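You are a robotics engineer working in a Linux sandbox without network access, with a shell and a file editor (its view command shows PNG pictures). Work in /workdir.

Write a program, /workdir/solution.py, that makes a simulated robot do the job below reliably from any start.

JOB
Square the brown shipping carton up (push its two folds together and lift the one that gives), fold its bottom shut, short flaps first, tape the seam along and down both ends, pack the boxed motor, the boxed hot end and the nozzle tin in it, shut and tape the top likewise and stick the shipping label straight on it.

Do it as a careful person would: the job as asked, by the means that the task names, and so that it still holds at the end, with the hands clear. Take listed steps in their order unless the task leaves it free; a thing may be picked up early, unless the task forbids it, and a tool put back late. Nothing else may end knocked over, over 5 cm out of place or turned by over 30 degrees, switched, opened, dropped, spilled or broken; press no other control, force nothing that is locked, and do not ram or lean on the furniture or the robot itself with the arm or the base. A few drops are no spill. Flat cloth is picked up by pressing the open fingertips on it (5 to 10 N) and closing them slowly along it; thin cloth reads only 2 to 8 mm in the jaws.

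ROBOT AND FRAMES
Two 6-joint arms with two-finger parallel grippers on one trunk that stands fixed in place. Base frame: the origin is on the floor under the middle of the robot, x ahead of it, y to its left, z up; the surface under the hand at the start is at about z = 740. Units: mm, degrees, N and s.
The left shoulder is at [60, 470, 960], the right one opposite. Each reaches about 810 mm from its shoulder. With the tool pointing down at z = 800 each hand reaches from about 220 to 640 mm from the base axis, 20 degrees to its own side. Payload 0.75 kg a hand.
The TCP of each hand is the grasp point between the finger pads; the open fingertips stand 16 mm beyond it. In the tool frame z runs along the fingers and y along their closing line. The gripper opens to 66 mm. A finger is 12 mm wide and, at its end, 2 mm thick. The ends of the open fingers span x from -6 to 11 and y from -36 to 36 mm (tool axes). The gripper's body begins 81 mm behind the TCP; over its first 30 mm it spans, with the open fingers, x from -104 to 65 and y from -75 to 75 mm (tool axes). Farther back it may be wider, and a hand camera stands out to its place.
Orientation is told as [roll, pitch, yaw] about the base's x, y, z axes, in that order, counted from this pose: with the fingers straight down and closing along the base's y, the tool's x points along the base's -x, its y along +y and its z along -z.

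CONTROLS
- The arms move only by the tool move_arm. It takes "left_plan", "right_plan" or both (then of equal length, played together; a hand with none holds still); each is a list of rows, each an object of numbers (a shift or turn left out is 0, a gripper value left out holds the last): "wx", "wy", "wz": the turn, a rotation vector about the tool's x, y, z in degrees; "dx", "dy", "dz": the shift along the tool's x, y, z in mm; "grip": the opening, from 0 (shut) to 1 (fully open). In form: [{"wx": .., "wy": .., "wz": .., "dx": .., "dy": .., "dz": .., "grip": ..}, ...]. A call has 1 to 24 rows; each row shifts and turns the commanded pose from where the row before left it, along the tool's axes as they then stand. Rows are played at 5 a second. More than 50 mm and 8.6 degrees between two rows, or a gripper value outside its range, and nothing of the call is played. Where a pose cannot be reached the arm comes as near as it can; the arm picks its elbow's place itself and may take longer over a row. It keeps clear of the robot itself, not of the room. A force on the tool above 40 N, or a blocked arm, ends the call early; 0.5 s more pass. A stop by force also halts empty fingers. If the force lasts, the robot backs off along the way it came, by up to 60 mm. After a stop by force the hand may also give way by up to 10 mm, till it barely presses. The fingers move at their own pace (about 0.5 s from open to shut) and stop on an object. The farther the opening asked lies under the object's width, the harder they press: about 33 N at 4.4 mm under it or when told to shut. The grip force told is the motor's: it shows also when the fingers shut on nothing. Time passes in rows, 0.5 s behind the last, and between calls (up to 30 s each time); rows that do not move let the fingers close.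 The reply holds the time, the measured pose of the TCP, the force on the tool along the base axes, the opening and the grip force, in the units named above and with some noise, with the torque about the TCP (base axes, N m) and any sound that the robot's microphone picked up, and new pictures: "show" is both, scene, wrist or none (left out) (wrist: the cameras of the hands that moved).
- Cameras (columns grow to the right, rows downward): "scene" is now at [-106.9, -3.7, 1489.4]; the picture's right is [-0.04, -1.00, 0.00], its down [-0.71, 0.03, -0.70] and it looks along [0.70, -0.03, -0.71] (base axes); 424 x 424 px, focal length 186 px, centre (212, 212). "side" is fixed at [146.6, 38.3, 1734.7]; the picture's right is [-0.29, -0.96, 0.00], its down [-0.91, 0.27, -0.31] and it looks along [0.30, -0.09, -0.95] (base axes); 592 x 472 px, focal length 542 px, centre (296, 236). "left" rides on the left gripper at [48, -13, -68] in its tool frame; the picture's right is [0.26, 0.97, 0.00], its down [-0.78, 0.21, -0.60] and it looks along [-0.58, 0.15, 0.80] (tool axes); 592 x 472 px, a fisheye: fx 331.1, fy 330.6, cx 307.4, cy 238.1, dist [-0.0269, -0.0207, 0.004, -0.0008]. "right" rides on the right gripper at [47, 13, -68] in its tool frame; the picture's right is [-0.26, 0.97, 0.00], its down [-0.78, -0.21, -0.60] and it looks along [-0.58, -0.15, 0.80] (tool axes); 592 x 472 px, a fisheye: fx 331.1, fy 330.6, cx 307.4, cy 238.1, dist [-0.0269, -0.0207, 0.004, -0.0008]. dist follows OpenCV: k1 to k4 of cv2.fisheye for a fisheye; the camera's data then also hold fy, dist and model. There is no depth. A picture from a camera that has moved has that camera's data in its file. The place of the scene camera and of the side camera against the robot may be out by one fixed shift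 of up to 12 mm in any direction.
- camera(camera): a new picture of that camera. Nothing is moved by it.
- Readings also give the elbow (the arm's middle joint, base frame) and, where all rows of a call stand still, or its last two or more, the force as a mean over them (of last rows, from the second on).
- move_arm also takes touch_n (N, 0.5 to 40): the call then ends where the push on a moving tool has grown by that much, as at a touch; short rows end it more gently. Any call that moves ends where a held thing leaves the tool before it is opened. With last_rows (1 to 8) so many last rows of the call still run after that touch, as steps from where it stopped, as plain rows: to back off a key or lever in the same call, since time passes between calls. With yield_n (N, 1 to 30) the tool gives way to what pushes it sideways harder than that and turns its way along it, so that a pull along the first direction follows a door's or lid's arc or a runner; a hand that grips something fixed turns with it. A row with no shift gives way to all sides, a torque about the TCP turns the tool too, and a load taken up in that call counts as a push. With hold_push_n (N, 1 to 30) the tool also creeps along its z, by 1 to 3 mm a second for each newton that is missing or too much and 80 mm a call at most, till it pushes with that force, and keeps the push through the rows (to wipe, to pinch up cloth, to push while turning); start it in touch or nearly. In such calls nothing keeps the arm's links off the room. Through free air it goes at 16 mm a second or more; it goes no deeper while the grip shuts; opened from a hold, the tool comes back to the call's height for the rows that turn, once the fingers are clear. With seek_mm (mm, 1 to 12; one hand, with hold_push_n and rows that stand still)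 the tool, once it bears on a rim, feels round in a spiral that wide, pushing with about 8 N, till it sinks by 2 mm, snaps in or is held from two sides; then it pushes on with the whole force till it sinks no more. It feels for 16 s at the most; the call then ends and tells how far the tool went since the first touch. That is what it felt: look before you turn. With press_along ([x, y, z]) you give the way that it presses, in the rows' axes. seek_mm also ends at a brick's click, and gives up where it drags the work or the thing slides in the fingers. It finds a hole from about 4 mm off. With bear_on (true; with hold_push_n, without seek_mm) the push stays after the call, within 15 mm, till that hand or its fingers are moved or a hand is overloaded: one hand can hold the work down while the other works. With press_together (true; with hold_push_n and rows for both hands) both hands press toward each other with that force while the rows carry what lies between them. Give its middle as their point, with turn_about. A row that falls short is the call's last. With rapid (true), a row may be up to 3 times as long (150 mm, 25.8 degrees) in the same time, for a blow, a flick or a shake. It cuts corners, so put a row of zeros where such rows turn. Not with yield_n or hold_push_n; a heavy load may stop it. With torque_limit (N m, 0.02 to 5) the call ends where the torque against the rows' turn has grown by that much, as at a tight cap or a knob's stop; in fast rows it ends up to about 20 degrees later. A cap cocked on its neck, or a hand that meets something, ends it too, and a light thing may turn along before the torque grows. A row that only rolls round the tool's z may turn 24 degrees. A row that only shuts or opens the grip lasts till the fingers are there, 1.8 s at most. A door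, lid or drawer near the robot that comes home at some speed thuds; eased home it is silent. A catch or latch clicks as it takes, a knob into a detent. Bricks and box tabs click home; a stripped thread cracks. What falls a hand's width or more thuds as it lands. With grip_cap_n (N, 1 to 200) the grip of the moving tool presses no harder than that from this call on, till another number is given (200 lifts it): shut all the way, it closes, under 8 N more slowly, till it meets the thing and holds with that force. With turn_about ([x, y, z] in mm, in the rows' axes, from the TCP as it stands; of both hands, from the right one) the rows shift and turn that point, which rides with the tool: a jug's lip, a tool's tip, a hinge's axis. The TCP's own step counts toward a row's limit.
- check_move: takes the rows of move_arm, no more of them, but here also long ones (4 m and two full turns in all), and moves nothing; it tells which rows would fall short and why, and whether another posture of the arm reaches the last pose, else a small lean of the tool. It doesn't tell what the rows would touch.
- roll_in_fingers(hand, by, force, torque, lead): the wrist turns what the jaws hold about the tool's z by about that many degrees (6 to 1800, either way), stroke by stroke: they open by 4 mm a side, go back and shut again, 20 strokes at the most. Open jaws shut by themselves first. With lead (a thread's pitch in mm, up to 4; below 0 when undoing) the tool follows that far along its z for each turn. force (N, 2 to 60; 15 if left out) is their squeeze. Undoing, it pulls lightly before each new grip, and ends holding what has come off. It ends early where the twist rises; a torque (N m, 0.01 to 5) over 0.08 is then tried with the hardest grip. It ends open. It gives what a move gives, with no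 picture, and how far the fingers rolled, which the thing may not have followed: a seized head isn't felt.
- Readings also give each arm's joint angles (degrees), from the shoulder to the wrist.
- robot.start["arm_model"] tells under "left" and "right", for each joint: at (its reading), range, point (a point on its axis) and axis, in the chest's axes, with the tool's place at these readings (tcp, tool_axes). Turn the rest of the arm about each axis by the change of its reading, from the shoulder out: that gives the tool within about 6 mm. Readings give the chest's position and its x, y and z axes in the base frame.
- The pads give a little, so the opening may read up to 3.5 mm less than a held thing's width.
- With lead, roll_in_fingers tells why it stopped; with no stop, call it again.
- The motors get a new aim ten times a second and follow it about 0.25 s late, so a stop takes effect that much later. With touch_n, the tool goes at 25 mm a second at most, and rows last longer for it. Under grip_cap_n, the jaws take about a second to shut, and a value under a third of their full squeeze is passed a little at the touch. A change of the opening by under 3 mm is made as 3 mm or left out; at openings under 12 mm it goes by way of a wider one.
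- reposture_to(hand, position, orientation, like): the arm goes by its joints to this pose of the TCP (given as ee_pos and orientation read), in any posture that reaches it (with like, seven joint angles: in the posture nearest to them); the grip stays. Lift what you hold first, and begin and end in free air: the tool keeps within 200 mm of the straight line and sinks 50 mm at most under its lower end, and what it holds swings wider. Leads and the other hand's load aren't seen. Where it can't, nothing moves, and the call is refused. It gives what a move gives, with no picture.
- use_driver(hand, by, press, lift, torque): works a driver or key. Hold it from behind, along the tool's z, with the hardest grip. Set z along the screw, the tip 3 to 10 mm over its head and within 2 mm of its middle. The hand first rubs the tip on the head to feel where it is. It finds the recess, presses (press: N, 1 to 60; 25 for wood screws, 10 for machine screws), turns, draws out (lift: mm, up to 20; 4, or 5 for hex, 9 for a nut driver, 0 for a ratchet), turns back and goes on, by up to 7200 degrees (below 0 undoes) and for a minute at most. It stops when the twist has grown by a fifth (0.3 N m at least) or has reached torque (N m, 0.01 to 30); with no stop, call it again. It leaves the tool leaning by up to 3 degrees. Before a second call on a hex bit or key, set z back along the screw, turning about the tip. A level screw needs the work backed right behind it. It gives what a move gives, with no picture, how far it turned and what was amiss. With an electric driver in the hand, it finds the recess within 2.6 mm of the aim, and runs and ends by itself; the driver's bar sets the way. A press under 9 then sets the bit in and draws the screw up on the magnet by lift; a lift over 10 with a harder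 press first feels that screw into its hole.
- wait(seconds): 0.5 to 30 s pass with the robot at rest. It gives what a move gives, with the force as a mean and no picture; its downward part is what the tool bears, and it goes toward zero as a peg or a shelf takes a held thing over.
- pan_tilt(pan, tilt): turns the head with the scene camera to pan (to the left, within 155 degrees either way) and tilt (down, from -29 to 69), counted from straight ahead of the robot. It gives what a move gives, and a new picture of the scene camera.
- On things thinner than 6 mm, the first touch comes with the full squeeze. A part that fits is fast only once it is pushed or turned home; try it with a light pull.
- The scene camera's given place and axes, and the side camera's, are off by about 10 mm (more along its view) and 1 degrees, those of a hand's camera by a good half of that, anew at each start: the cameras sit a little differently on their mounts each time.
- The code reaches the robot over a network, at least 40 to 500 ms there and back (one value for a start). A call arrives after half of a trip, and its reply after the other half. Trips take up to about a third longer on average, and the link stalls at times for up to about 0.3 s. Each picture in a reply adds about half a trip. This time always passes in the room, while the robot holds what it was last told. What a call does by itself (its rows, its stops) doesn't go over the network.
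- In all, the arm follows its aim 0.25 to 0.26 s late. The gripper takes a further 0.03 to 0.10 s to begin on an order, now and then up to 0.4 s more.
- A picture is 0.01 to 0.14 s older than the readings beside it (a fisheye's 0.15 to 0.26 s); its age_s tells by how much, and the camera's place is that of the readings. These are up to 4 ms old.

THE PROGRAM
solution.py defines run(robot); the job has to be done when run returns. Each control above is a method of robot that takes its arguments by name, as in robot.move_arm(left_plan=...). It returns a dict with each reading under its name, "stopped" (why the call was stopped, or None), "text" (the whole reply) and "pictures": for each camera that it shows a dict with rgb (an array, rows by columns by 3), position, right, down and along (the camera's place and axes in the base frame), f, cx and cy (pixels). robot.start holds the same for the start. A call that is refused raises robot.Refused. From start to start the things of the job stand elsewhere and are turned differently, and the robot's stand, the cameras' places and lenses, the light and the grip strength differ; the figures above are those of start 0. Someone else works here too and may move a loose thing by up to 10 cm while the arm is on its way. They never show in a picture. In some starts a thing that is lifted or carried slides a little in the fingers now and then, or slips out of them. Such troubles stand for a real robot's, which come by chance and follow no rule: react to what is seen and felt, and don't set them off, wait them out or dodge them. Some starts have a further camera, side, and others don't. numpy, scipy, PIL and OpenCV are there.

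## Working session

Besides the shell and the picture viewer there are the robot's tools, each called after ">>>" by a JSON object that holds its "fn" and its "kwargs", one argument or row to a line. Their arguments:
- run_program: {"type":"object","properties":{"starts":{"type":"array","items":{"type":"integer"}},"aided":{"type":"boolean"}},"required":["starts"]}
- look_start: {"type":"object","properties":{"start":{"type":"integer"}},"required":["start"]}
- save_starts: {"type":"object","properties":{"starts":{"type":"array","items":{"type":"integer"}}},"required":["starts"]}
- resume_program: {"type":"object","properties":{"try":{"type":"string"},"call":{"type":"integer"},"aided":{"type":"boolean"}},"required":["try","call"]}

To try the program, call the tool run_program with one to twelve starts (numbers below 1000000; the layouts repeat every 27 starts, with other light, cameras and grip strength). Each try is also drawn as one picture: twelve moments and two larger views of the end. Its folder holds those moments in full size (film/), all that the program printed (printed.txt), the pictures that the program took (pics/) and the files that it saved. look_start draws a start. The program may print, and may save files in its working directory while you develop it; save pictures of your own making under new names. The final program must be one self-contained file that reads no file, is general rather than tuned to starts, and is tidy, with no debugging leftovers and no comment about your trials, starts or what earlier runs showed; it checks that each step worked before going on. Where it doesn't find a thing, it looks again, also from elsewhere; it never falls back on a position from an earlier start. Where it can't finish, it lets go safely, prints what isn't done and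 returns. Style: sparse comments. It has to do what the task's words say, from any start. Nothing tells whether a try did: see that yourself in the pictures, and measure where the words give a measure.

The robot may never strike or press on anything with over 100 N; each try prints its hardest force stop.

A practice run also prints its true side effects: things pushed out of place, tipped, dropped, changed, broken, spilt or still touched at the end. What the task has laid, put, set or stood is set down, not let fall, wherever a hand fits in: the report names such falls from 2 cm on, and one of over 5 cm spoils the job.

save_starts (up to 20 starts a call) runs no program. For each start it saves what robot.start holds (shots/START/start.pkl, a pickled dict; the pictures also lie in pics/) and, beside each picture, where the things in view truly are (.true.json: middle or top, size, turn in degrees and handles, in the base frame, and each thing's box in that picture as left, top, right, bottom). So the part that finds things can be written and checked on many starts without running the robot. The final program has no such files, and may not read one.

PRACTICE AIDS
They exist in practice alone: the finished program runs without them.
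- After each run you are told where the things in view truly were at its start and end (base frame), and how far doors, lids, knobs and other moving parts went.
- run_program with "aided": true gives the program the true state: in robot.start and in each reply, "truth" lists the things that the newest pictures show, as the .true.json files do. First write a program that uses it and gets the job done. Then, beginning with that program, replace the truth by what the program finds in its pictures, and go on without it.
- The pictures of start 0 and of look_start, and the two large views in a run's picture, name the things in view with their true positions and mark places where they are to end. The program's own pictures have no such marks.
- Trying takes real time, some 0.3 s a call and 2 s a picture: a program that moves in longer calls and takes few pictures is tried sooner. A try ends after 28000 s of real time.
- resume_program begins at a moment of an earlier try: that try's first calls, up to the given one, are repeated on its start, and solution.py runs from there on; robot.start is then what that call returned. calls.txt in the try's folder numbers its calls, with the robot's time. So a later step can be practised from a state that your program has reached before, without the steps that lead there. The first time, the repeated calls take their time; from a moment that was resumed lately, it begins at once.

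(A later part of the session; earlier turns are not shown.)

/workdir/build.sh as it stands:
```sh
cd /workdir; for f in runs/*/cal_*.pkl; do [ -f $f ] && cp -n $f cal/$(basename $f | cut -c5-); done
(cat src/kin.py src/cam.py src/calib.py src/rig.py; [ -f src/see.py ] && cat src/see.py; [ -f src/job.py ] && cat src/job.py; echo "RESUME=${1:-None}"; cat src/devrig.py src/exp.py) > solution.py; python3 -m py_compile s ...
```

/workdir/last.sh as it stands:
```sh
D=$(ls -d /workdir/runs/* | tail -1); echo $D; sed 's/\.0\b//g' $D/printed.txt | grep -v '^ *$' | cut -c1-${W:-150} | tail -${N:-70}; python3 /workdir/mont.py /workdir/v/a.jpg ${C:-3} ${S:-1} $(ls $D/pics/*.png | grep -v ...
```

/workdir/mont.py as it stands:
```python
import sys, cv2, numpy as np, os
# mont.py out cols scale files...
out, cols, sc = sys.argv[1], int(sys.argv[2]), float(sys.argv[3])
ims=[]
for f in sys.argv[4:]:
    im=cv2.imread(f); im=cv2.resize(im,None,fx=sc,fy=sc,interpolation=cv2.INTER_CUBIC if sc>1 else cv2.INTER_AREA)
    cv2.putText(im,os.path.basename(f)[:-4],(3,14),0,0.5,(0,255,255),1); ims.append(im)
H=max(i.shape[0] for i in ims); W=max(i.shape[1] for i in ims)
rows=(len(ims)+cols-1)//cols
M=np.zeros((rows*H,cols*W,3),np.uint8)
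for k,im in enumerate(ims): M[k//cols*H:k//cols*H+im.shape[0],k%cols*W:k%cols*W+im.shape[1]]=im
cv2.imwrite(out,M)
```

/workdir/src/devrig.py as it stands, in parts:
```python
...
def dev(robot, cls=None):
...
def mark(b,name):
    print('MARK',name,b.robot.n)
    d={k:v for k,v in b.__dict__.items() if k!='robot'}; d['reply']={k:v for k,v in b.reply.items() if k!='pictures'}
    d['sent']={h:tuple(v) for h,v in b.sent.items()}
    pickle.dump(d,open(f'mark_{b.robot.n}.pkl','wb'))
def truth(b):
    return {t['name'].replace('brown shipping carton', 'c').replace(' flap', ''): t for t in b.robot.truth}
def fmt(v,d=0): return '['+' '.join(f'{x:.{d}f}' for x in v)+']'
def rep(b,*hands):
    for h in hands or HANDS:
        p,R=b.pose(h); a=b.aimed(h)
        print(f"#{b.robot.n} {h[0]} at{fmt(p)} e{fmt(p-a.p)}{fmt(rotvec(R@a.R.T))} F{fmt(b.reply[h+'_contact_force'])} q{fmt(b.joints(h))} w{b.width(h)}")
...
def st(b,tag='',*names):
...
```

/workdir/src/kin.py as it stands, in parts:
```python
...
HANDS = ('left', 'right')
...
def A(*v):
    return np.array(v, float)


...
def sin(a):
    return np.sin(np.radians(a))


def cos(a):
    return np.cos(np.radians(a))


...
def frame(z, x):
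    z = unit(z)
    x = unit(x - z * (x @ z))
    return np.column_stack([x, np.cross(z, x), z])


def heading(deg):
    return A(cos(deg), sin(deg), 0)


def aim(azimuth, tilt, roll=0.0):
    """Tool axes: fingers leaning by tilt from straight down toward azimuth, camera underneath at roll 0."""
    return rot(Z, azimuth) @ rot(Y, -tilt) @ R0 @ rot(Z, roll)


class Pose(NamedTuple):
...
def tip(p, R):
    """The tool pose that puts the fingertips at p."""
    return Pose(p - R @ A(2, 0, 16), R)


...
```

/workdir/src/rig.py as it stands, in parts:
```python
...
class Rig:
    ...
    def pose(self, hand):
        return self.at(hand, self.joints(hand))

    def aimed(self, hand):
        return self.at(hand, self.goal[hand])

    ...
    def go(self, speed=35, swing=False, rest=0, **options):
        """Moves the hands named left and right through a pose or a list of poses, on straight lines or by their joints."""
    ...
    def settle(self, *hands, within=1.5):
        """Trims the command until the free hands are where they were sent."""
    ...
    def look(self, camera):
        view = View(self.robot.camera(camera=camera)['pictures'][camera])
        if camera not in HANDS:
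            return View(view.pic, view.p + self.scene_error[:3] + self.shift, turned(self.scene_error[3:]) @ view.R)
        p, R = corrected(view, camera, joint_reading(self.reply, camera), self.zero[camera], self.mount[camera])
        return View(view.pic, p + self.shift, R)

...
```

```bash
cd /workdir && cat src/kin.py src/rig.py src/devrig.py src/exp.py
```

```text
import itertools
import time
from typing import NamedTuple

import cv2
import numpy as np
from scipy.optimize import least_squares
from scipy.spatial.distance import cdist
from scipy.spatial.transform import Rotation as Rot

X, Y, Z = np.eye(3)
R0 = np.diag([-1.0, 1.0, -1.0])
HANDS = ('left', 'right')
SIDE = {'left': 1.0, 'right': -1.0}


def A(*v):
    return np.array(v, float)


def norm(v):
    return float(np.linalg.norm(v))


def unit(v):
    return np.asarray(v, float) / norm(v)


def units(v):
    return v / np.linalg.norm(v, axis=-1, keepdims=True)


def sin(a):
    return np.sin(np.radians(a))


def cos(a):
    return np.cos(np.radians(a))


def atan2(y, x):
    return np.degrees(np.arctan2(y, x))


def wrap(a, period=360.0):
    return (a + period / 2) % period - period / 2


def rot(axis, deg):
    return Rot.from_rotvec(unit(axis) * np.radians(deg)).as_matrix()


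def rotvec(R):
    return np.degrees(Rot.from_matrix(R).as_rotvec())


def turned(w):
    return Rot.from_rotvec(np.radians(w)).as_matrix()


def frame(z, x):
    z = unit(z)
    x = unit(x - z * (x @ z))
    return np.column_stack([x, np.cross(z, x), z])


def heading(deg):
    return A(cos(deg), sin(deg), 0)


def aim(azimuth, tilt, roll=0.0):
    """Tool axes: fingers leaning by tilt from straight down toward azimuth, camera underneath at roll 0."""
    return rot(Z, azimuth) @ rot(Y, -tilt) @ R0 @ rot(Z, roll)


class Pose(NamedTuple):
    p: np.ndarray
    R: np.ndarray

    def __add__(self, shift):
        return Pose(self.p + shift, self.R)

    def __sub__(self, shift):
        return Pose(self.p - shift, self.R)

    def about(self, centre, W):
        return Pose(centre + W @ (self.p - centre), W @ self.R)


def tip(p, R):
    """The tool pose that puts the fingertips at p."""
    return Pose(p - R @ A(2, 0, 16), R)


def joints_for(hand, p, R, flip=False):
    """The six joint angles for a tool pose, or None out of reach."""
    s = SIDE[hand]
    w = p - 199.7 * R[:, 2] - A(60, 470 * s, 960)
    d = norm(w)
    if not 60 < d < 605:
        return None
    az = atan2(w[1], w[0])
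    q2 = atan2(norm(w[:2]), w[2]) - np.degrees(np.arccos((305.85 ** 2 + d * d - 9e4) / (611.7 * d))) - 11.23
    q3 = 191.23 - np.degrees(np.arccos((305.85 ** 2 + 9e4 - d * d) / (600 * 305.85)))
    M = (rot(Z, az) @ rot(Y, q2 + q3)).T @ R
    k = -1.0 if flip else 1.0
    q5 = k * np.degrees(np.arccos(np.clip(M[2, 2], -1, 1)))
    q4 = atan2(k * M[1, 2], k * M[0, 2])
    q6 = atan2(k * M[2, 1], -k * M[2, 0])
    return A(-s * az, q2, q3, -s * q4, q5, -s * q6)


def chain(hand, q):
    """Points and axes of the six joints, then the tool's place and axes."""
    s = SIDE[hand]
    R = rot(Z, -s * q[0])
    shoulder, across = A(60, 470 * s, 960), R[:, 1]
    R = R @ rot(Y, q[1])
    elbow = shoulder + R @ A(59.55, 0, 300)
    R = R @ rot(Y, q[2])
    fore = R[:, 2]
    wrist = elbow + 300 * fore
    R = R @ rot(Z, -s * q[3])
    pitch = R[:, 1]
    R = R @ rot(Y, q[4]) @ rot(Z, -s * q[5])
    points = np.array([shoulder, shoulder, elbow, wrist, wrist, wrist])
    axes = np.array([-s * Z, across, across, -s * fore, pitch, -s * R[:, 2]])
    return points, axes, wrist + 199.7 * R[:, 2], R


# ---------------------------------------------------------------- moving and looking

HOME = A(15, -25, 115, 0, 80, 10)
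SURVEY = ((15, -25, 115, 0, 80, 10), (0, 35, 80, 70, 110, -30), (0, 15, 135, 100, 95, -65), (25, -20, 135, 80, 35, -120),
          (45, 20, 60, -30, 90, -105), (70, 5, 130, -105, 55, -135), (60, -10, 125, -105, 35, -10), (65, 10, 125, -80, 50, 100),
          (35, 25, 45, 25, 100, 35), (-5, 20, 90, 45, 50, 140), (-5, 5, 125, 100, 35, 70))
LOW, HIGH = A(-170, -100, 15, -168, -100, -169), A(170, 69, 175, 168, 124, 169)


class Trouble(Exception):
    """A step that did not work."""


def solve(hand, pose):
    q = joints_for(hand, *pose)
    return q if q is not None and (LOW < q).all() and (q < HIGH).all() else None


def lag(hand, q, way):
    """How far the joints trail their command under gravity and friction."""
    points, axes, p, R = chain(hand, q)
    lever = (axes * np.cross(p - 90 * R[:, 2] - points, -Z)).sum(1) / 1000
    return way * (A(0.15, 0.3, 0.5, 0.32, 0.25, 0.3) + A(0, 0.6, 0, 0, 0, 0) * lever) - A(0, 1.7, 0.5, 5, 6, 0) * lever


class Rig:
    def __init__(self, robot):
        self.robot, self.reply = robot, robot.start
        self.zero, self.mount, self.way, self.trim = ({h: np.zeros(6) for h in HANDS} for _ in range(4))
        self.scene_error, self.masks, self.shift = np.zeros(6), {}, np.zeros(3)
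        self.sent = {h: self.reading(h) for h in HANDS}
        self.goal = {h: self.joints(h) for h in HANDS}

    def reading(self, hand):
        R = Rot.from_euler('xyz', self.reply[hand + '_orientation'], degrees=True).as_matrix() @ R0
        return Pose(A(*self.reply[hand + '_ee_pos']), R)

    def joints(self, hand):
        return joint_reading(self.reply, hand) + self.zero[hand]

    def at(self, hand, q):
        return Pose(*chain(hand, q)[2:]) + self.shift

    def pose(self, hand):
        return self.at(hand, self.joints(hand))

    def aimed(self, hand):
        return self.at(hand, self.goal[hand])

    def force(self, hand):
        return A(*self.reply[hand + '_contact_force'])

    def width(self, hand):
        return self.reply[hand + '_gripper_width']

    def play(self, paths, grip=None, show=None, **options):
        """Sends both hands' joint paths as rows; False if a call was stopped."""
        rows = {h: [] for h in paths}
        for qs in zip(*paths.values()):
            ends = {}
            for h, q in zip(paths, qs):
                self.way[h] = np.clip(self.way[h] + (q - self.goal[h]) / 0.15, -1, 1)
                self.goal[h] = q
                p, R = chain(h, q - self.zero[h] + self.trim[h] + lag(h, q, self.way[h]))[2:]
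                ends[h] = p - self.sent[h].p, rotvec(self.sent[h].R.T @ R)
            n = int(max(max(norm(d) / 49, norm(w) / 8.5) for d, w in ends.values())) + 1
            for h, (d, w) in ends.items():
                for _ in range(n):
                    p, R = self.sent[h]
                    row = dict(zip(('dx', 'dy', 'dz', 'wx', 'wy', 'wz'), map(float, np.append(d @ R, w) / n)))
                    rows[h].append(row if grip is None else dict(row, grip=float(grip)))
                    self.sent[h] = Pose(p + d / n, R @ turned(w / n))
        count = len(rows[next(iter(rows))])
        for i in range(0, count, 24):
            if show and i + 24 >= count:
                options['show'] = show
            self.reply = self.robot.move_arm(**{h + '_plan': r[i:i + 24] for h, r in rows.items()}, **options)
            if self.reply['stopped']:
                for h in paths:
                    self.sent[h], self.goal[h] = self.reading(h), self.joints(h)
                return False
        return True

    def go(self, speed=35, swing=False, rest=0, **options):
        """Moves the hands named left and right through a pose or a list of poses, on straight lines or by their joints."""
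        routes = {h: options.pop(h) for h in HANDS if h in options}
        routes = {h: [r] if isinstance(r, Pose) else r for h, r in routes.items()}
        paths = {h: [self.goal[h]] for h in routes}
        for poses in zip(*routes.values()):
            legs = {h: self.leg(h, paths[h][-1], pose, swing) for h, pose in zip(routes, poses)}
            n = 1
            for h, leg in legs.items():
                marks = [chain(h, leg(t))[2:] for t in np.linspace(0, 1, 5)]
                for (p0, Ra), (p1, Rb) in zip(marks, marks[1:]):
                    n = max(n, int(4 * max(norm(p1 - p0), 5.5 * norm(rotvec(Ra.T @ Rb))) / speed) + 1)
            for h, leg in legs.items():
                paths[h] += [leg(i / n) for i in range(1, n + 1)]
        if swing:
            self.trim.update({h: np.zeros(6) for h in routes})
        return self.play({h: path[1:] + path[-1:] * rest for h, path in paths.items()}, **options)

    def leg(self, hand, q0, pose, swing):
        def reach(target):
            q = solve(hand, target - self.shift)
            if q is None:
                raise Trouble(f'the {hand} hand cannot reach {target.p.round()}')
            return q

        if swing:
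            q1 = reach(pose)
            return lambda t: q0 + (q1 - q0) * t
        p, R = self.at(hand, q0)
        w = rotvec(R.T @ pose.R)
        return lambda t: reach(Pose(p + (pose.p - p) * t, R @ turned(w * t))) if t else q0

    def move(self, hand, *poses, **options):
        return self.go(**{hand: list(poses)}, **options)

    def settle(self, *hands, within=1.5):
        """Trims the command until the free hands are where they were sent."""
        for _ in range(3):
            off = [h for h in hands if norm(self.pose(h).p - self.aimed(h).p) > within]
            if not off:
                break
            for h in off:
                miss = self.goal[h] - self.joints(h)
                miss[np.abs(miss) < 0.12] = 0
                self.trim[h] = np.clip(self.trim[h] + miss * (miss * self.way[h] >= 0), -2, 2)
                self.way[h] = np.where(miss == 0, self.way[h], np.sign(miss))
            self.play({h: [self.goal[h]] for h in off})

    def touch_down(self, *hands, depth=20):
        """Lowers the hands in small steps until each bears on something."""
        free = {h: None for h in hands}
        for _ in range(depth // 3):
            self.go(**{h: self.aimed(h) - 3 * Z for h in free})
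            for h in list(free):
                push = self.force(h)[2]
                free[h] = push if free[h] is None else min(push, free[h] + 1)
                if push > free[h] + 6:
                    del free[h]
            if not free:
                return True
        return False

    def grip(self, hand, opening, **options):
        return self.play({hand: [self.goal[hand]] * 3}, grip=opening, **options)

    def park(self, *hands, **options):
        return self.go(**{h: self.at(h, HOME) for h in hands}, swing=True, **options)

    def look(self, camera):
        view = View(self.robot.camera(camera=camera)['pictures'][camera])
        if camera not in HANDS:
            return View(view.pic, view.p + self.scene_error[:3] + self.shift, turned(self.scene_error[3:]) @ view.R)
        p, R = corrected(view, camera, joint_reading(self.reply, camera), self.zero[camera], self.mount[camera])
        return View(view.pic, p + self.shift, R)

    def take_command(self):
        start = self.reply
        for h in HANDS:
            self.reply = self.robot.reposture_to(hand=h, position=start[h + '_ee_pos'], orientation=start[h + '_orientation'],
                                                 like=start[h + '_joint angles'])

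    def survey(self):
        """Looks at the bench from many postures and learns from that where the hands and cameras truly are."""
        shots = []
        for q in SURVEY:
            self.go(**{h: self.at(h, q) for h in HANDS}, swing=True, speed=42, rest=2, grip=1, show='wrist')
            shots += [(h, joint_reading(self.reply, h), View(self.reply['pictures'][h])) for h in HANDS]
        self.masks = {h: open_view([view.rgb for hand, _, view in shots if hand == h]) for h in HANDS}
        arms, self.scene_error, agreeing = calibrate(shots, self.look('scene'), self.masks)
        if agreeing < 500:
            raise Trouble('the cameras could not be calibrated')
        for h, (zero, mount) in arms.items():
            self.zero[h], self.mount[h], self.goal[h] = zero, mount, self.goal[h] + zero


import pickle, os
np.set_printoptions(precision=2,suppress=True,linewidth=150)
class Counter:
    def __init__(s, robot): s.r=robot; s.n=0; s.start=robot.start; s.Refused=robot.Refused; s.truth=robot.start.get('truth',[]); s.T={}
    def __getattr__(s, k):
        f=getattr(s.r,k)
        def g(**kw):
            r=f(**kw); s.n+=1
            if 'truth' in r: s.truth=r['truth']
            if r.get('stopped'): print('STOP',s.n,r['stopped'][:80])
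            return r
        return g
def dev(robot, cls=None):
    c=Counter(robot); b=(cls or Rig).__new__(cls or Rig)
    if RESUME:
        st=pickle.load(open(f'/workdir/runs/{RESUME[0]}/mark_{RESUME[1]}.pkl','rb')); b.__dict__.update(st); b.robot=c; c.n=RESUME[1]
        b.sent={h:Pose(*v) for h,v in b.sent.items()}
        return b
    b.__init__(c); b.take_command()
    f='/workdir/cal/%d_%d.pkl'%tuple(np.round(robot.start['pictures']['scene']['f']*A(10,0)+A(0,robot.start['head pan, tilt'][1]*10)))
    if os.path.exists(f):
        b.zero,b.mount,b.scene_error,b.masks=pickle.load(open(f,'rb'))
        for h in HANDS: b.goal[h]=b.goal[h]+b.zero[h]
    else:
        b.survey(); pickle.dump((b.zero,b.mount,b.scene_error,b.masks),open('cal_'+os.path.basename(f),'wb'))
    b.park(*HANDS)
    return b
def mark(b,name):
    print('MARK',name,b.robot.n)
    d={k:v for k,v in b.__dict__.items() if k!='robot'}; d['reply']={k:v for k,v in b.reply.items() if k!='pictures'}
    d['sent']={h:tuple(v) for h,v in b.sent.items()}
    pickle.dump(d,open(f'mark_{b.robot.n}.pkl','wb'))
def truth(b):
    return {t['name'].replace('brown shipping carton', 'c').replace(' flap', ''): t for t in b.robot.truth}
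def fmt(v,d=0): return '['+' '.join(f'{x:.{d}f}' for x in v)+']'
def rep(b,*hands):
    for h in hands or HANDS:
        p,R=b.pose(h); a=b.aimed(h)
        print(f"#{b.robot.n} {h[0]} at{fmt(p)} e{fmt(p-a.p)}{fmt(rotvec(R@a.R.T))} F{fmt(b.reply[h+'_contact_force'])} q{fmt(b.joints(h))} w{b.width(h)}")
def carton(b):
    T = truth(b)
    a = next(T[n]['now'] if n!='c back wall' else 180-T[n]['now'] for n in ('c left wall','c right wall','c back wall') if n in T)
    h = -unit(next(T[n]['axis'] for n in ('c left wall','c back wall') if n in T))
    l = unit(next(k*A(*T[n]['axis']) for n,k in (('c front top',1),('c back bottom',1),('c front bottom',-1),('c back top',-1)) if n in T))
    w = np.cross(l,h); s=l*cos(a)+w*sin(a)
    c = A(*T['c']['centre']) + 73.5*s if 'c' in T else A(*T['c back wall']['centre'])-73.5*s
    if 'c' in T and 'c back wall' in T: c=(A(*T['c']['centre'])+T['c back wall']['centre'])/2
    return c,l,w,h,a
def st(b,tag='',*names):
    T = truth(b)
    o = ' '.join(f"{''.join(w[0] for w in n.split()[1:])}={t['now']:.0f}" for n, t in sorted(T.items()) if 'now' in t and abs(t['now'])>1.5 and 'wall' not in n)
    try:
        c,l,w,h,a=carton(b); o+=f" a={a:.0f} c{fmt(c)} l{atan2(l[1],l[0]):.0f}/{l[2]*57:.0f} hz{h[2]:.2f}"
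    except Exception: o+=' ?'
    for n in names:
        if n in T: o += f" | {n[-6:]} {fmt(T[n].get('centre', T[n].get('top')))} y{T[n].get('yaw')} t{T[n].get('tilt')}"
    print(' T',tag,o)
def blade(p,R): return Pose(p-R@A(2.5,36,16),R)
def bp(b):
    p,R=b.pose('right'); return p+R@A(2.5,36,16)
def flat(b):
    T = truth(b); yaw = T['c inside']['yaw']
    u = heading(yaw); v = heading(yaw+90)
    c = A(*T['c inside']['top']) + 44.5*v; c[2]=740
    return c,u,v,yaw
def run(robot):
    b=dev(robot); b.look('scene'); b.shift=A(0,0,-5.7)
    c,u,v,yaw=flat(b)
    def press(c,yaw,z):
        u=heading(yaw); return dict(left=tip(c-98*u+(7+z)*Z,aim(yaw,8)),right=tip(c+200*u+(12+1.5*z)*Z,aim(yaw+180,15)))
    b.go(**press(c,yaw,70),swing=True); b.go(**press(c,yaw,10)); b.go(**press(c,yaw,-3),speed=8); rep(b)
    b.go(**press(A(510,75,740),-90,-3),speed=12); rep(b); st(b); mark(b,'dragged')
    c,u,v,yaw=flat(b)
    b.go(**press(c,yaw,15)); b.go(left=press(c,yaw,10)['left'],right=press(c,yaw,80)['right'])
    E=c+122*u-126*v
    def sp(d,z,t=57): 
        zz=v*sin(t)-Z*cos(t); return blade(E+d*v+z*Z,frame(zz,u))
    b.go(right=sp(-15,70,45),swing=True); b.go(right=sp(-15,10)); rep(b,'right')
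    for t in ((-12,1),(0,1),(8,1),(14,4),(20,9,60),(24,16,64)):
        b.go(right=sp(*t),speed=6); print(fmt(bp(b)-E,1),end=''); st(b,t)
    rep(b,'right'); b.look('right'); mark(b,'hooked')
    b.go(left=press(c+18*v,yaw,-6)['left'],speed=8)
    for t in ((30,16,66),(45,14,66),(65,12,66)):
        b.go(right=sp(*t),speed=6); print(fmt(bp(b)-E,1),end=''); st(b,t)
    rep(b); b.look('right'); mark(b,'in')
```

```bash
cd /workdir && cat src/cam.py src/calib.py && cat shots/0/pics/*scene*.true.json | head -c 6000; ls shots/0 shots/0/pics
```

```text
class View:
    """A picture with its lens and its place."""

    def __init__(self, pic, position=None, axes=None):
        self.pic = pic
        self.rgb = np.asarray(pic['rgb'])
        self.p = np.array(pic['position'], float) if position is None else position
        self.R = frame(pic['along'], np.array(pic['right'], float)) if axes is None else axes
        self.f = A(pic['f'], pic.get('fy', pic['f']))
        self.c = A(pic['cx'], pic['cy']) - 0.5
        self.dist = pic.get('dist')

    def bend(self, t):
        k, s = self.dist, t * t
        return t * (1 + s * (k[0] + s * (k[1] + s * (k[2] + s * k[3]))))

    def lens(self, q):
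        if self.dist is None:
            return q[..., :2] / np.maximum(q[..., 2:], 1e-3) * self.f + self.c
        r = np.hypot(q[..., 0], q[..., 1]) + 1e-9
        return q[..., :2] * (self.bend(np.minimum(np.arctan2(r, q[..., 2]), 1.5)) / r)[..., None] * self.f + self.c

    def unlens(self, px):
        n = (np.asarray(px, float) - self.c) / self.f
        r = np.hypot(n[..., 0], n[..., 1]) + 1e-9
        t = np.arctan(r)
        if self.dist is not None:
            for _ in range(15):
                t = t + r - self.bend(t)
        return np.concatenate([n * (np.sin(t) / r)[..., None], np.cos(t)[..., None]], -1)

    def project(self, P):
        return self.lens((np.asarray(P, float) - self.p) @ self.R)

    def on_level(self, px, z):
        d = self.unlens(px) @ self.R.T
        return self.p + d * (z - self.p[2]) / d[..., 2:]

    def sample(self, P, image=None):
        px = self.project(P).astype(np.float32)
        return cv2.remap(self.rgb if image is None else image, px[..., 0], px[..., 1], cv2.INTER_LINEAR)


# ---------------------------------------------------------------- self-calibration

SHEETS = ((A(200, -650, 765), X, Y, 600, 1400), (A(690, -280, 700), unit(A(92, 0, 133)), Y, 420, 560))


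def joint_reading(reply, hand):
    return np.delete(A(*reply[hand + '_joint angles']), 2)


def corrected(view, hand, q, zero, mount):
    """Place and axes of a hand camera, given the joints' zero errors and the mount's error."""
    p0, R0_ = chain(hand, q)[2:]
    p1, R1 = chain(hand, q + zero)[2:]
    return p1 + R1 @ (R0_.T @ (view.p - p0) + mount[:3]), R1 @ turned(mount[3:]) @ R0_.T @ view.R


def open_view(images):
    """Where a hand camera sees past its own fingers."""
    bright = np.percentile([cv2.GaussianBlur(i.max(2), (0, 0), 0.7) for i in images], 80, axis=0)
    return (bright > 0.5 * np.percentile(bright, 70)).astype(np.uint8) * 255


def features(view, mask):
    """Keypoints of a picture laid flat on the bench and on a slope behind it."""
    sift = cv2.SIFT_create(contrastThreshold=0.012, edgeThreshold=8, enable_precise_upscale=True)
    grey, found = cv2.cvtColor(view.rgb, cv2.COLOR_RGB2GRAY), []
    for origin, a, b, rows, cols in SHEETS:
        P = origin + np.arange(rows)[:, None, None] * a + np.arange(cols)[:, None] * b
        flat, rays = view.sample(P, grey), units(P - view.p)
        seen = (view.sample(P, mask) > 250) & (rays @ view.R[:, 2] > 0.3) & (np.abs(rays @ np.cross(a, b)) > 0.35)
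        room = cv2.distanceTransform(seen.astype(np.uint8), cv2.DIST_L2, 3)
        keys = {k.pt: k for k in sift.detect(flat) if 2.5 < k.size < 20 and room[int(k.pt[1]), int(k.pt[0])] > 1.5 * k.size + 5}
        keys = sorted(keys.values(), key=lambda k: -k.response)[:400]
        if len(keys) < 5:
            found.append(None)
            continue
        for k in keys:
            k.angle = 0
        keys, words = sift.compute(flat, keys)
        places = origin + np.array([k.pt for k in keys]) @ np.array([b, a])
        found.append((places, units(places - view.p) @ view.R, np.sqrt(words / (words.sum(1, keepdims=True) + 1e-9))))
    return found


def matches(found):
    """Rows of: two pictures' numbers and the rays on which they see the same point."""
    rows = []
    for a, b in itertools.combinations(range(len(found)), 2):
        for F, G in zip(found[a], found[b]):
            if F is None or G is None:
                continue
            like = F[2] @ G[2].T * (cdist(F[0], G[0]) < 140)
            j, top = like.argmax(1), np.sort(like, 1)
            ok = (like.argmax(0)[j] == np.arange(len(j))) & (1 - top[:, -1] < 0.55 * (1 - top[:, -2])) & (top[:, -1] > 0.9)
            if ok.sum() >= 5:
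                rows.append(np.column_stack([np.tile([a, b], (ok.sum(), 1)), F[1][ok], G[1][j[ok]]])[:60])
    return np.vstack(rows) if rows else np.zeros((0, 8))


def finger_tips(view, mask, p, R):
    """The camera's rays to the corners of the two open fingertips."""
    tips = []
    for side in (-1, 1):
        ys, xs = np.meshgrid(np.arange(27, 38, 0.1) * side, np.arange(-10, 20, 0.1))
        P = p + np.stack([xs, ys, 0 * xs + 16], -1) @ R.T
        lead = np.where(view.sample(P, mask) < 128, xs - 0.7 * side * ys, -99)
        tips.append(P[lead >= lead.max() - 0.4].mean(0))
    return units(np.array(tips) - view.p) @ view.R


def calibrate(shots, scene, masks):
    """Joint zeros, camera mounts and the scene camera's error that make all pictures agree."""
    found = [features(view, masks[hand]) for hand, _, view in shots]
    rows = matches(found + [features(scene, np.full(scene.rgb.shape[:2], 255, np.uint8))])
    a, b = rows[:, :2].T.astype(int)
    last = {hand: (q, view) for hand, q, view in shots}

    def split(x):
        return dict(zip(HANDS, x[:24].reshape(2, 2, 6)))

    def misses(x):
        arms = split(x)
        poses = [corrected(view, hand, q, *arms[hand]) for hand, q, view in shots]
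        p, R = map(np.array, zip(*poses, (scene.p + x[24:27], turned(x[27:]) @ scene.R)))
        da, db = np.einsum('nij,nj->ni', R[a], rows[:, 2:5]), np.einsum('nij,nj->ni', R[b], rows[:, 5:])
        na, nb = np.cross(da, p[b] - p[a]), np.cross(db, p[b] - p[a])
        out = [331 * (na * db).sum(1) / np.sqrt((na * na + nb * nb).sum(1) + 400)]
        for hand, (q, view) in last.items():
            eye, axes = corrected(view, hand, q, *arms[hand])
            tcp, tool = chain(hand, q + arms[hand][0])[2:]
            eye, d = (eye - tcp) @ tool, tips[hand] @ axes.T @ tool
            out.append((eye + d * (16 - eye[2]) / d[:, 2:])[:, :2].ravel() - A(6.8, -33.5, 6.8, 33.5))
        return np.concatenate(out)

    spread = A(*[2, 1, 1, 3, 3, 3, 6, 6, 6, 1.5, 1.5, 1.5] * 2, 15, 15, 15, 1.5, 1.5, 1.5)
    x = np.zeros(30)
    for scale in (30, 30, 15, 15, 8, 8, 4, 4, 2, 2, 1, 1, 1, 0.7, 0.7, 0.7):
        tips = {hand: finger_tips(View(view.pic, *corrected(view, hand, q, *split(x)[hand])), masks[hand],
                                  *chain(hand, q + split(x)[hand][0])[2:]) for hand, (q, view) in last.items()}
        r = misses(x)
        weight = 1 / (3 * scale * (1 + (r / scale) ** 2))
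        weight[-8:] = 3 if scale < 3 else 0
        J = np.column_stack([(misses(x + 1e-3 * e) - r) * 1e3 * weight for e in np.eye(30)])
        x = x - np.linalg.solve(J.T @ J + np.diag(spread ** -2), J.T @ (r * weight) + x / spread ** 2)
    return split(x), x[24:], int((np.abs(r) < 1).sum())
{"time_s": 0.0, "things": [{"name": "brown shipping carton", "centre": [442.0, 99.0, 742.0], "size": [220.0, 101.0, 4.0], "yaw": -83.0, "tilt": 0, "foot_top_z": [740.0, 743.0]}, {"name": "boxed motor", "centre": [524.0, 314.0, 775.0], "size": [72.0, 50.0, 42.0], "yaw": -95.0, "tilt": 0, "foot_top_z": [754.0, 796.0], "box": [138, 213, 157, 226]}, {"name": "brown shipping carton inside", "top": [398.0, 94.0, 818.0], "size": [208.0, 138.0], "yaw": -83.0}, {"name": "boxed hot end", "centre": [433.0, 330.0, 769.0], "size": [96.0, 48.0, 30.0], "yaw": -104.0, "tilt": 0, "foot_top_z": [754.0, 784.0], "box": [128, 227, 153, 242]}, {"name": "nozzle tin", "centre": [344.0, 342.0, 766.0], "size": [53.0, 53.0, 24.0], "yaw": -100.0, "tilt": 0, "foot_top_z": [754.0, 778.0], "box": [127, 245, 140, 258]}, {"name": "shipping label", "centre": [396.0, -428.0, 829.0], "size": [76.0, 114.0, 0.0], "yaw": -93.0, "tilt": 0, "foot_top_z": [828.0, 830.0], "box": [293, 220, 318, 240]}, {"name": "brown shipping carton back bottom flap", "centre": [373.0, -61.0, 751.0], "handles": [[348.0, -100.0, 751.0]], "moves": "turns", "axis": [0.13, -0.99, 0.0], "pivot": [411.0, -56.0, 751.0], "now": 0.0, "shut_open": [90.0, 0.0], "box": [199, 236, 248, 256]}, {"name": "brown shipping carton back wall", "centre": [461.0, -50.0, 751.0], "moves": "turns", "axis": [-0.99, -0.13, 0.0], "pivot": [475.0, -159.0, 749.0], "now": 178.0, "shut_open": [90.0, 0.0], "box": [196, 220, 244, 242]}, {"name": "brown shipping carton front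 bottom flap", "centre": [354.0, 88.0, 742.0], "handles": [[320.0, 120.0, 742.0]], "moves": "turns", "axis": [-0.13, 0.99, 0.0], "pivot": [392.0, 93.0, 742.0], "now": 0.0, "shut_open": [90.0, 0.0], "box": [168, 243, 215, 262]}, {"name": "brown shipping carton left bottom flap", "centre": [354.0, 123.0, 748.0], "handles": [[327.0, 96.0, 749.0]], "moves": "turns", "axis": [0.13, -0.99, 0.03], "pivot": [392.0, 128.0, 748.0], "now": 0.0, "shut_open": [90.0, 0.0], "box": [167, 241, 200, 260]}, {"name": "brown shipping carton back top flap", "centre": [550.0, -38.0, 751.0], "handles": [[579.0, -34.0, 751.0]], "moves": "turns", "axis": [-0.13, 0.99, 0.0], "pivot": [512.0, -43.0, 751.0], "now": 0.0, "shut_open": [90.0, 0.0], "box": [196, 210, 238, 225]}, {"name": "red tape gun", "centre": [466.0, -283.0, 783.0], "size": [307.0, 125.0, 58.0], "yaw": -1.0, "tilt": 0, "foot_top_z": [754.0, 812.0], "handles": [[372.0, -298.0, 783.0]], "box": [252, 200, 281, 254]}, {"name": "order board", "centre": [435.0, 330.0, 747.0], "size": [150.0, 280.0, 14.0], "yaw": -100.0, "tilt": 0, "foot_top_z": [740.0, 754.0], "box": [113, 214, 166, 266]}, {"name": "brown shipping carton left wall", "centre": [438.0, 134.0, 748.0], "moves": "turns", "axis": [-0.99, -0.13, 0.0], "pivot": [448.0, 60.0, 749.0], "now": 2.0, "shut_open": [90.0, 0.0], "box": [167, 226, 199, 246]}, {"name": "brown shipping carton front top flap", "centre": [531.0, 110.0, 742.0], "handles": [[560.0, 114.0, 742.0]], "moves": "turns", "axis": [0.13, -0.99, 0.0], "pivot": [493.0, 106.0, 742.0], "now": 0.0, "shut_open": [90.0, 0.0]}, {"name": "brown shipping carton left top flap", "centre": [522.0, 145.0, 748.0], "handles": [[552.0, 149.0, 748.0]], "moves": "turns", "axis": [-0.13, 0.99, -0.03], "pivot": [484.0, 140.0, 748.0], "now":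 0.0, "shut_open": [90.0, 0.0], "box": [168, 215, 196, 230]}]}shots/0:
pics
start.pkl

shots/0/pics:
000_left.json
000_left.png
000_left.true.json
000_right.json
000_right.png
000_right.true.json
000_scene.json
000_scene.png
000_scene.true.json
000_side.json
000_side.png
000_side.true.json
```

View /workdir/start0/pics/000_side.png

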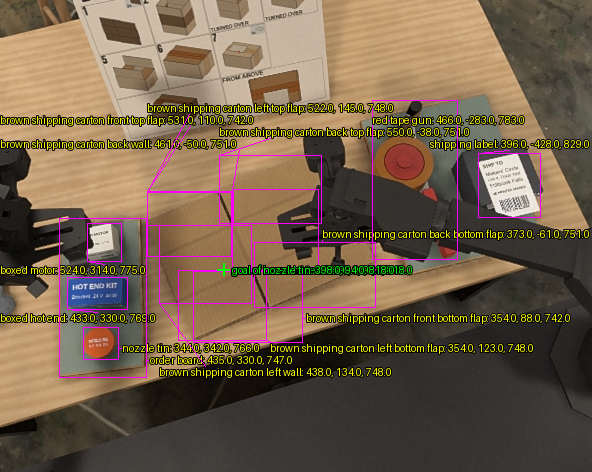

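```bash
cd /workdir && cat > src/exp.py <<'EOF'
def blade(p,R,k=1): return Pose(p-R@A(2.5,36*k,16),R)
def bp(b,h='right',k=1):
    p,R=b.pose(h); return p+R@A(2.5,36*k,16)
def flat(b):
    T = truth(b); yaw = T['c inside']['yaw']
    u = heading(yaw); v = heading(yaw+90)
    c = A(*T['c inside']['top']) + 44.5*v; c[2]=740
    return c,u,v,yaw
def run(robot):
    b=dev(robot); b.look('scene')
    def press(c,yaw,z):
        u=heading(yaw); return dict(left=tip(c-106*u+(7+z)*Z,aim(yaw,8)),right=tip(c+200*u+(12+1.5*z)*Z,aim(yaw+180,15)))
    c,u,v,yaw=flat(b)
    b.go(**{h:b.aimed(h)+20*Z for h in HANDS}); b.go(left=press(c,yaw,10)['left'],right=press(c,yaw,80)['right'])
    E=c+122*u-126*v
    def sp(d,z,t=57): 
        zz=v*sin(t)-Z*cos(t); return blade(E+d*v+z*Z,frame(zz,u))
    b.go(right=sp(-15,70,45),swing=True); b.go(right=sp(-15,10)); b.settle('left'); rep(b)
    b.go(left=press(c,yaw,-3)['left'],speed=8); rep(b,'left')
    for t in ((-12,1),(0,1),(6,1),(8,4),(10,9,60),(14,16,64),(25,16,66),(45,16,66)):
        b.go(right=sp(*t),speed=6); print(fmt(bp(b)-E,1),end=''); st(b,t)
    rep(b); b.look('right'); b.look('scene'); mark(b,'in')
EOF
sh build.sh "('040_start0',8)"
```

```text
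(no output)
```

>>> {"fn": "resume_program", "kwargs": {
  "try": "040_start0",
  "call": 8,
  "aided": true
}}

```text
start 0: the program ran to its end; ended at 31 s after 19 calls; force stops 0; side effects: carton left is still touched; carton back bottom is still touched; picture: runs/041_start0/film.png
truly, at the start (base frame, mm): brown shipping carton middle [442.0, 99.0, 742.0], turned -83.0 degrees; boxed motor middle [524.0, 314.0, 775.0], turned -95.0 degrees; brown shipping carton inside top [398.0, 94.0, 818.0], turned -83.0 degrees; boxed hot end middle [433.0, 330.0, 769.0], turned -104.0 degrees; nozzle tin middle [344.0, 342.0, 766.0], turned -100.0 degrees; shipping label middle [396.0, -428.0, 829.0], turned -93.0 degrees; brown shipping carton back bottom flap middle [373.0, -61.0, 751.0], turned to 0.0 degrees (shut 90.0, open 0.0); brown shipping carton back wall middle [461.0, -50.0, 751.0], turned to 178.0 degrees (shut 90.0, open 0.0); brown shipping carton front bottom flap middle [354.0, 88.0, 742.0], turned to 0.0 degrees (shut 90.0, open 0.0); brown shipping carton left bottom flap middle [354.0, 123.0, 748.0], turned to 0.0 degrees (shut 90.0, open 0.0); brown shipping carton back top flap middle [550.0, -38.0, 751.0], turned to 0.0 degrees (shut 90.0, open 0.0); red tape gun middle [466.0, -283.0, 783.0], turned -1.0 degrees; order board middle [435.0, 330.0, 747.0], turned -100.0 degrees; brown shipping carton left wall middle [438.0, 134.0, 748.0], turned to 2.0 degrees (shut 90.0, open 0.0); brown shipping carton front top flap middle [531.0, 110.0, 742.0], turned to 0.0 degrees (shut 90.0, open 0.0); brown shipping carton left top flap middle [522.0, 145.0, 748.0], turned to 0.0 degrees (shut 90.0, open 0.0)
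truly, at the end (base frame, mm): brown shipping carton middle [527.0, 75.0, 743.0], turned -84.0 degrees; boxed motor middle [524.0, 314.0, 775.0], turned -95.0 degrees; brown shipping carton inside top [483.0, 72.0, 821.0], turned -84.0 degrees; boxed hot end middle [433.0, 330.0, 769.0], turned -104.0 degrees; nozzle tin middle [344.0, 342.0, 766.0], turned -100.0 degrees; shipping label middle [396.0, -428.0, 829.0], turned -93.0 degrees; brown shipping carton back bottom flap middle [453.0, -82.0, 761.0], turned to -2.0 degrees (shut 90.0, open 0.0); brown shipping carton left wall middle [523.0, 111.0, 752.0], turned to 4.0 degrees (shut 90.0, open 0.0); brown shipping carton right bottom flap middle [461.0, -117.0, 751.0], turned to -0.1 degrees (shut 90.0, open 0.0); brown shipping carton left top flap middle [608.0, 119.0, 751.0], turned to -0.2 degrees (shut 90.0, open 0.0); brown shipping carton left bottom flap middle [439.0, 102.0, 753.0], turned to 0.0 degrees (shut 90.0, open 0.0); brown shipping carton front bottom flap middle [438.0, 67.0, 744.0], turned to 0.0 degrees (shut 90.0, open 0.0); brown shipping carton back wall middle [542.0, -73.0, 759.0], turned to 176.0 degrees (shut 90.0, open 0.0); brown shipping carton front top flap middle [615.0, 84.0, 743.0], turned to 0.6 degrees (shut 90.0, open 0.0); order board middle [435.0, 330.0, 747.0], turned -100.0 degrees; brown shipping carton back top flap middle [630.0, -65.0, 758.0], turned to 0.0 degrees (shut 90.0, open 0.0)
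truly, parts that move: brown shipping carton back bottom flap turns from 90 (shut) to 0 (open) degrees: 0 at the start, -2 to 0 on the way, -2 at the end; brown shipping carton back wall turns from 90 (shut) to 0 (open) degrees: 178 at the start, 176 to 178 on the way, 176 at the end; brown shipping carton front bottom flap turns from 90 (shut) to 0 (open) degrees: 0 at the start, 0 to 0 on the way, 0 at the end; brown shipping carton left bottom flap turns from 90 (shut) to 0 (open) degrees: 0 at the start, 0 to 0 on the way, 0 at the end; brown shipping carton back top flap turns from 90 (shut) to 0 (open) degrees: 0 at the start, 0 to 0 on the way, 0 at the end; brown shipping carton left wall turns from 90 (shut) to 0 (open) degrees: 2 at the start, 2 to 4 on the way, 4 at the end; brown shipping carton front top flap turns from 90 (shut) to 0 (open) degrees: 0 at the start, 0 to 0.6 on the way, 0.6 at the end; brown shipping carton left top flap turns from 90 (shut) to 0 (open) degrees: 0 at the start, -0.2 to 0 on the way, -0.2 at the end
#16 l at[516 187 774] e[1 -2 1][-0 -0 -0] F[2 -1 -3] q[29 47 72 9 58 -68] w66.1
#16 r at[369 -35 788] e[-3 -3 -1][-1 -0 0] F[-1 -1 3] q[72 47 90 -76 57 37] w66.1
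#17 l at[517 187 764] e[2 -2 4][-0 -0 -0] F[-6 4 8] q[29 48 72 9 56 -68] w66.1
[-12.8 -1.4 1.0] T (-12, 1)  a=2 c[508 6 746] l-92/0 hz-0.00
[-0.3 -3.5 0.5] T (0, 1)  a=2 c[509 6 746] l-92/0 hz-0.00
[2.8 -1.7 -0.4] T (6, 1)  a=2 c[510 6 746] l-92/0 hz-0.00
[3.4 0.5 1.3] T (8, 4)  a=2 c[510 6 746] l-92/0 hz-0.00
[8.0 -3.9 6.9] T (10, 9, 60)  a=3 c[512 6 748] l-91/0 hz-0.00
[12.1 -6.0 12.1] T (14, 16, 64)  a=3 c[515 5 751] l-90/1 hz-0.00
[23.6 -4.4 13.1] T (25, 16, 66) bb=-2 a=3 c[523 3 752] l-88/1 hz-0.01
[43.5 -5.1 12.8] T (45, 16, 66) bb=-2 a=4 c[534 1 751] l-84/1 hz-0.01
#25 l at[518 186 764] e[3 -3 4][-0 -1 -0] F[-4 1 8] q[29 48 72 9 56 -68] w66.1
#25 r at[425 -37 792] e[-1 -3 -3][-1 0 0] F[-4 -8 4] q[67 52 85 -87 59 41] w66.1
MARK in 27
```

```bash
cd /workdir && cat > src/exp.py <<'EOF'
def blade(p,R,k=1): return Pose(p-R@A(2.5,36*k,16),R)
def bp(b,h='right',k=1):
    p,R=b.pose(h); return p+R@A(2.5,36*k,16)
def flat(b):
    T = truth(b); yaw = T['c inside']['yaw']
    u = heading(yaw); v = heading(yaw+90)
    c = A(*T['c inside']['top']) + 44.5*v; c[2]=740
    return c,u,v,yaw
def run(robot):
    b=dev(robot); b.look('scene')
    c,u,v,yaw=flat(b)
    b.go(**{h:b.aimed(h)+60*Z for h in HANDS})
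    def sp(s,k,d,z,t=57):
        zz=v*sin(t)-Z*cos(t); return blade(c+s*u+(d-126)*v+z*Z,frame(zz,k*u),k)
    L=lambda *a: sp(-20,-1,*a)
    Rr=lambda *a: sp(235,1,*a)
    b.go(left=L(-15,60,45),right=Rr(-15,60,45),swing=True); b.go(left=L(-15,10),right=Rr(-15,10)); rep(b)
    E=c-126*v
    for t in ((-15,0),(-12,6),(0,6),(10,6),(14,2),(16,-4)):
        b.go(left=L(*t),speed=6); print(fmt(bp(b,'left',-1)-E,1),end=''); st(b,t)
    rep(b,'left'); b.look('left'); mark(b,'pinned')
    b.look('scene'); c,u,v,yaw=flat(b); E=c-126*v
    for t in ((-12,4),(0,4),(6,4),(8,9),(10,14,60),(14,24,64),(25,30,70),(45,35,75)):
        b.go(right=Rr(*t),speed=6); print(fmt(bp(b)-E,1),end=''); st(b,t)
    rep(b); b.look('right'); b.look('scene'); mark(b,'in')
EOF
sh build.sh "('040_start0',8)"
```

```text
(no output)
```

>>> {"fn": "resume_program", "kwargs": {
  "try": "040_start0",
  "call": 8,
  "aided": true
}}

```text
start 0: the program ran to its end; ended at 34 s after 22 calls; force stops 0; side effects: carton back bottom is still touched; carton front bottom is still touched; picture: runs/042_start0/film.png
truly, at the start (base frame, mm): brown shipping carton middle [442.0, 99.0, 742.0], turned -83.0 degrees; boxed motor middle [524.0, 314.0, 775.0], turned -95.0 degrees; brown shipping carton inside top [398.0, 94.0, 818.0], turned -83.0 degrees; boxed hot end middle [433.0, 330.0, 769.0], turned -104.0 degrees; nozzle tin middle [344.0, 342.0, 766.0], turned -100.0 degrees; shipping label middle [396.0, -428.0, 829.0], turned -93.0 degrees; brown shipping carton back bottom flap middle [373.0, -61.0, 751.0], turned to 0.0 degrees (shut 90.0, open 0.0); brown shipping carton back wall middle [461.0, -50.0, 751.0], turned to 178.0 degrees (shut 90.0, open 0.0); brown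 shipping carton front bottom flap middle [354.0, 88.0, 742.0], turned to 0.0 degrees (shut 90.0, open 0.0); brown shipping carton left bottom flap middle [354.0, 123.0, 748.0], turned to 0.0 degrees (shut 90.0, open 0.0); brown shipping carton back top flap middle [550.0, -38.0, 751.0], turned to 0.0 degrees (shut 90.0, open 0.0); red tape gun middle [466.0, -283.0, 783.0], turned -1.0 degrees; order board middle [435.0, 330.0, 747.0], turned -100.0 degrees; brown shipping carton left wall middle [438.0, 134.0, 748.0], turned to 2.0 degrees (shut 90.0, open 0.0); brown shipping carton front top flap middle [531.0, 110.0, 742.0], turned to 0.0 degrees (shut 90.0, open 0.0); brown shipping carton left top flap middle [522.0, 145.0, 748.0], turned to 0.0 degrees (shut 90.0, open 0.0)
truly, at the end (base frame, mm): boxed motor middle [524.0, 314.0, 775.0], turned -95.0 degrees; brown shipping carton inside top [489.0, 93.0, 820.0], turned -89.0 degrees; boxed hot end middle [433.0, 330.0, 769.0], turned -104.0 degrees; nozzle tin middle [344.0, 342.0, 766.0], turned -100.0 degrees; shipping label middle [396.0, -428.0, 829.0], turned -93.0 degrees; brown shipping carton front bottom flap middle [444.0, 92.0, 743.0], turned to -2.1 degrees (shut 90.0, open 0.0); brown shipping carton left bottom flap middle [447.0, 128.0, 761.0], turned to 0.0 degrees (shut 90.0, open 0.0); brown shipping carton right bottom flap middle [451.0, -92.0, 757.0], turned to 0.0 degrees (shut 90.0, open 0.0); brown shipping carton back bottom flap middle [447.0, -56.0, 777.0], turned to -3.7 degrees (shut 90.0, open 0.0); brown shipping carton left wall middle [532.0, 130.0, 760.0], turned to 10.3 degrees (shut 90.0, open 0.0); brown shipping carton right wall middle [536.0, -91.0, 756.0], turned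 to 10.3 degrees (shut 90.0, open 0.0); red tape gun middle [466.0, -283.0, 783.0], turned -1.0 degrees; brown shipping carton back wall middle [536.0, -54.0, 773.0], turned to 169.7 degrees (shut 90.0, open 0.0); brown shipping carton left top flap middle [617.0, 132.0, 759.0], turned to 0.0 degrees (shut 90.0, open 0.0); brown shipping carton front top flap middle [621.0, 95.0, 742.0], turned to 0.8 degrees (shut 90.0, open 0.0); packing tool board middle [464.0, -364.0, 747.0], turned -93.0 degrees
truly, parts that move: brown shipping carton back bottom flap turns from 90 (shut) to 0 (open) degrees: 0 at the start, -3.7 to 0 on the way, -3.7 at the end; brown shipping carton back wall turns from 90 (shut) to 0 (open) degrees: 178 at the start, 169.7 to 178 on the way, 169.7 at the end; brown shipping carton front bottom flap turns from 90 (shut) to 0 (open) degrees: 0 at the start, -2.1 to 0 on the way, -2.1 at the end; brown shipping carton left bottom flap turns from 90 (shut) to 0 (open) degrees: 0 at the start, 0 to 0 on the way, 0 at the end; brown shipping carton back top flap turns from 90 (shut) to 0 (open) degrees: 0 at the start, 0 to 0 on the way, 0 at the end; brown shipping carton left wall turns from 90 (shut) to 0 (open) degrees: 2 at the start, 2 to 10.3 on the way, 10.3 at the end; brown shipping carton front top flap turns from 90 (shut) to 0 (open) degrees: 0 at the start, 0 to 0.8 on the way, 0.8 at the end; brown shipping carton left top flap turns from 90 (shut) to 0 (open) degrees: 0 at the start, 0 to 0 on the way, 0 at the end
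#12 l at[376 106 787] e[-2 1 -2][1 0 0] F[1 -2 3] q[68 38 110 -91 50 51] w66.1
#12 r at[366 -148 788] e[-2 -3 -1][-1 0 0] F[0 2 3] q[67 35 118 -91 52 57] w66.1
[-14.7 20.6 0.4] T (-15, 0)  a=2 c[508 7 746] l-92/0 hz-0.00
[-11.6 22.9 3.6] T (-12, 6)  a=2 c[508 7 746] l-92/0 hz-0.00
[0.7 20.3 5.9] T (0, 6)  a=2 c[509 6 746] l-92/0 hz-0.00
[10.2 20.0 5.6] T (10, 6)  a=2 c[514 6 746] l-96/0 hz-0.00
[14.2 19.6 2.4] T (14, 2)  a=2 c[514 6 746] l-96/0 hz-0.00
[17.4 16.9 1.2] T (16, -4)  a=2 c[517 4 746] l-96/0 hz-0.00
#18 l at[408 101 780] e[0 -3 5][0 -1 -0] F[-4 8 12] q[64 41 106 -94 48 51] w65.2
MARK pinned 19
[-37.0 -235.6 4.0] T (-12, 4)  a=2 c[516 2 748] l-96/0 hz-0.00
[-24.6 -234.6 4.3] T (0, 4)  a=2 c[516 2 748] l-96/0 hz-0.00
[-20.1 -235.0 3.5] T (6, 4)  a=2 c[517 2 748] l-96/0 hz-0.00
[-19.6 -236.5 4.9] T (8, 9)  a=2 c[517 2 749] l-96/0 hz-0.00
[-16.2 -236.0 12.8] T (10, 14, 60)  a=4 c[520 3 751] l-95/0 hz-0.00
[-13.4 -237.2 21.5] T (14, 24, 64) bb=-2 a=7 c[521 5 756] l-95/0 hz-0.01
[-2.0 -236.7 28.8] T (25, 30, 70) bb=-3 a=9 c[527 9 758] l-93/0 hz-0.01
[17.7 -237.0 33.7] T (45, 35, 75) bb=-4 fb=-2 a=10 c[534 18 760] l-89/0 hz-0.02
#28 l at[413 101 781] e[4 -2 6][-1 -1 0] F[-2 4 6] q[63 42 106 -95 48 51] w65.2
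#28 r at[411 -142 813] e[-3 2 -1][-0 -0 0] F[-4 -6 4] q[65 43 111 -100 68 63] w66.1
MARK in 30
```

```bash
cd /workdir && N=0 C=2 P=4 sh last.sh; ls runs/042_start0/pics
```

```text
/workdir/runs/042_start0
012_scene.json
012_scene.png
024_left.json
024_left.png
025_scene.json
025_scene.png
035_right.json
035_right.png
036_scene.json
036_scene.png
```

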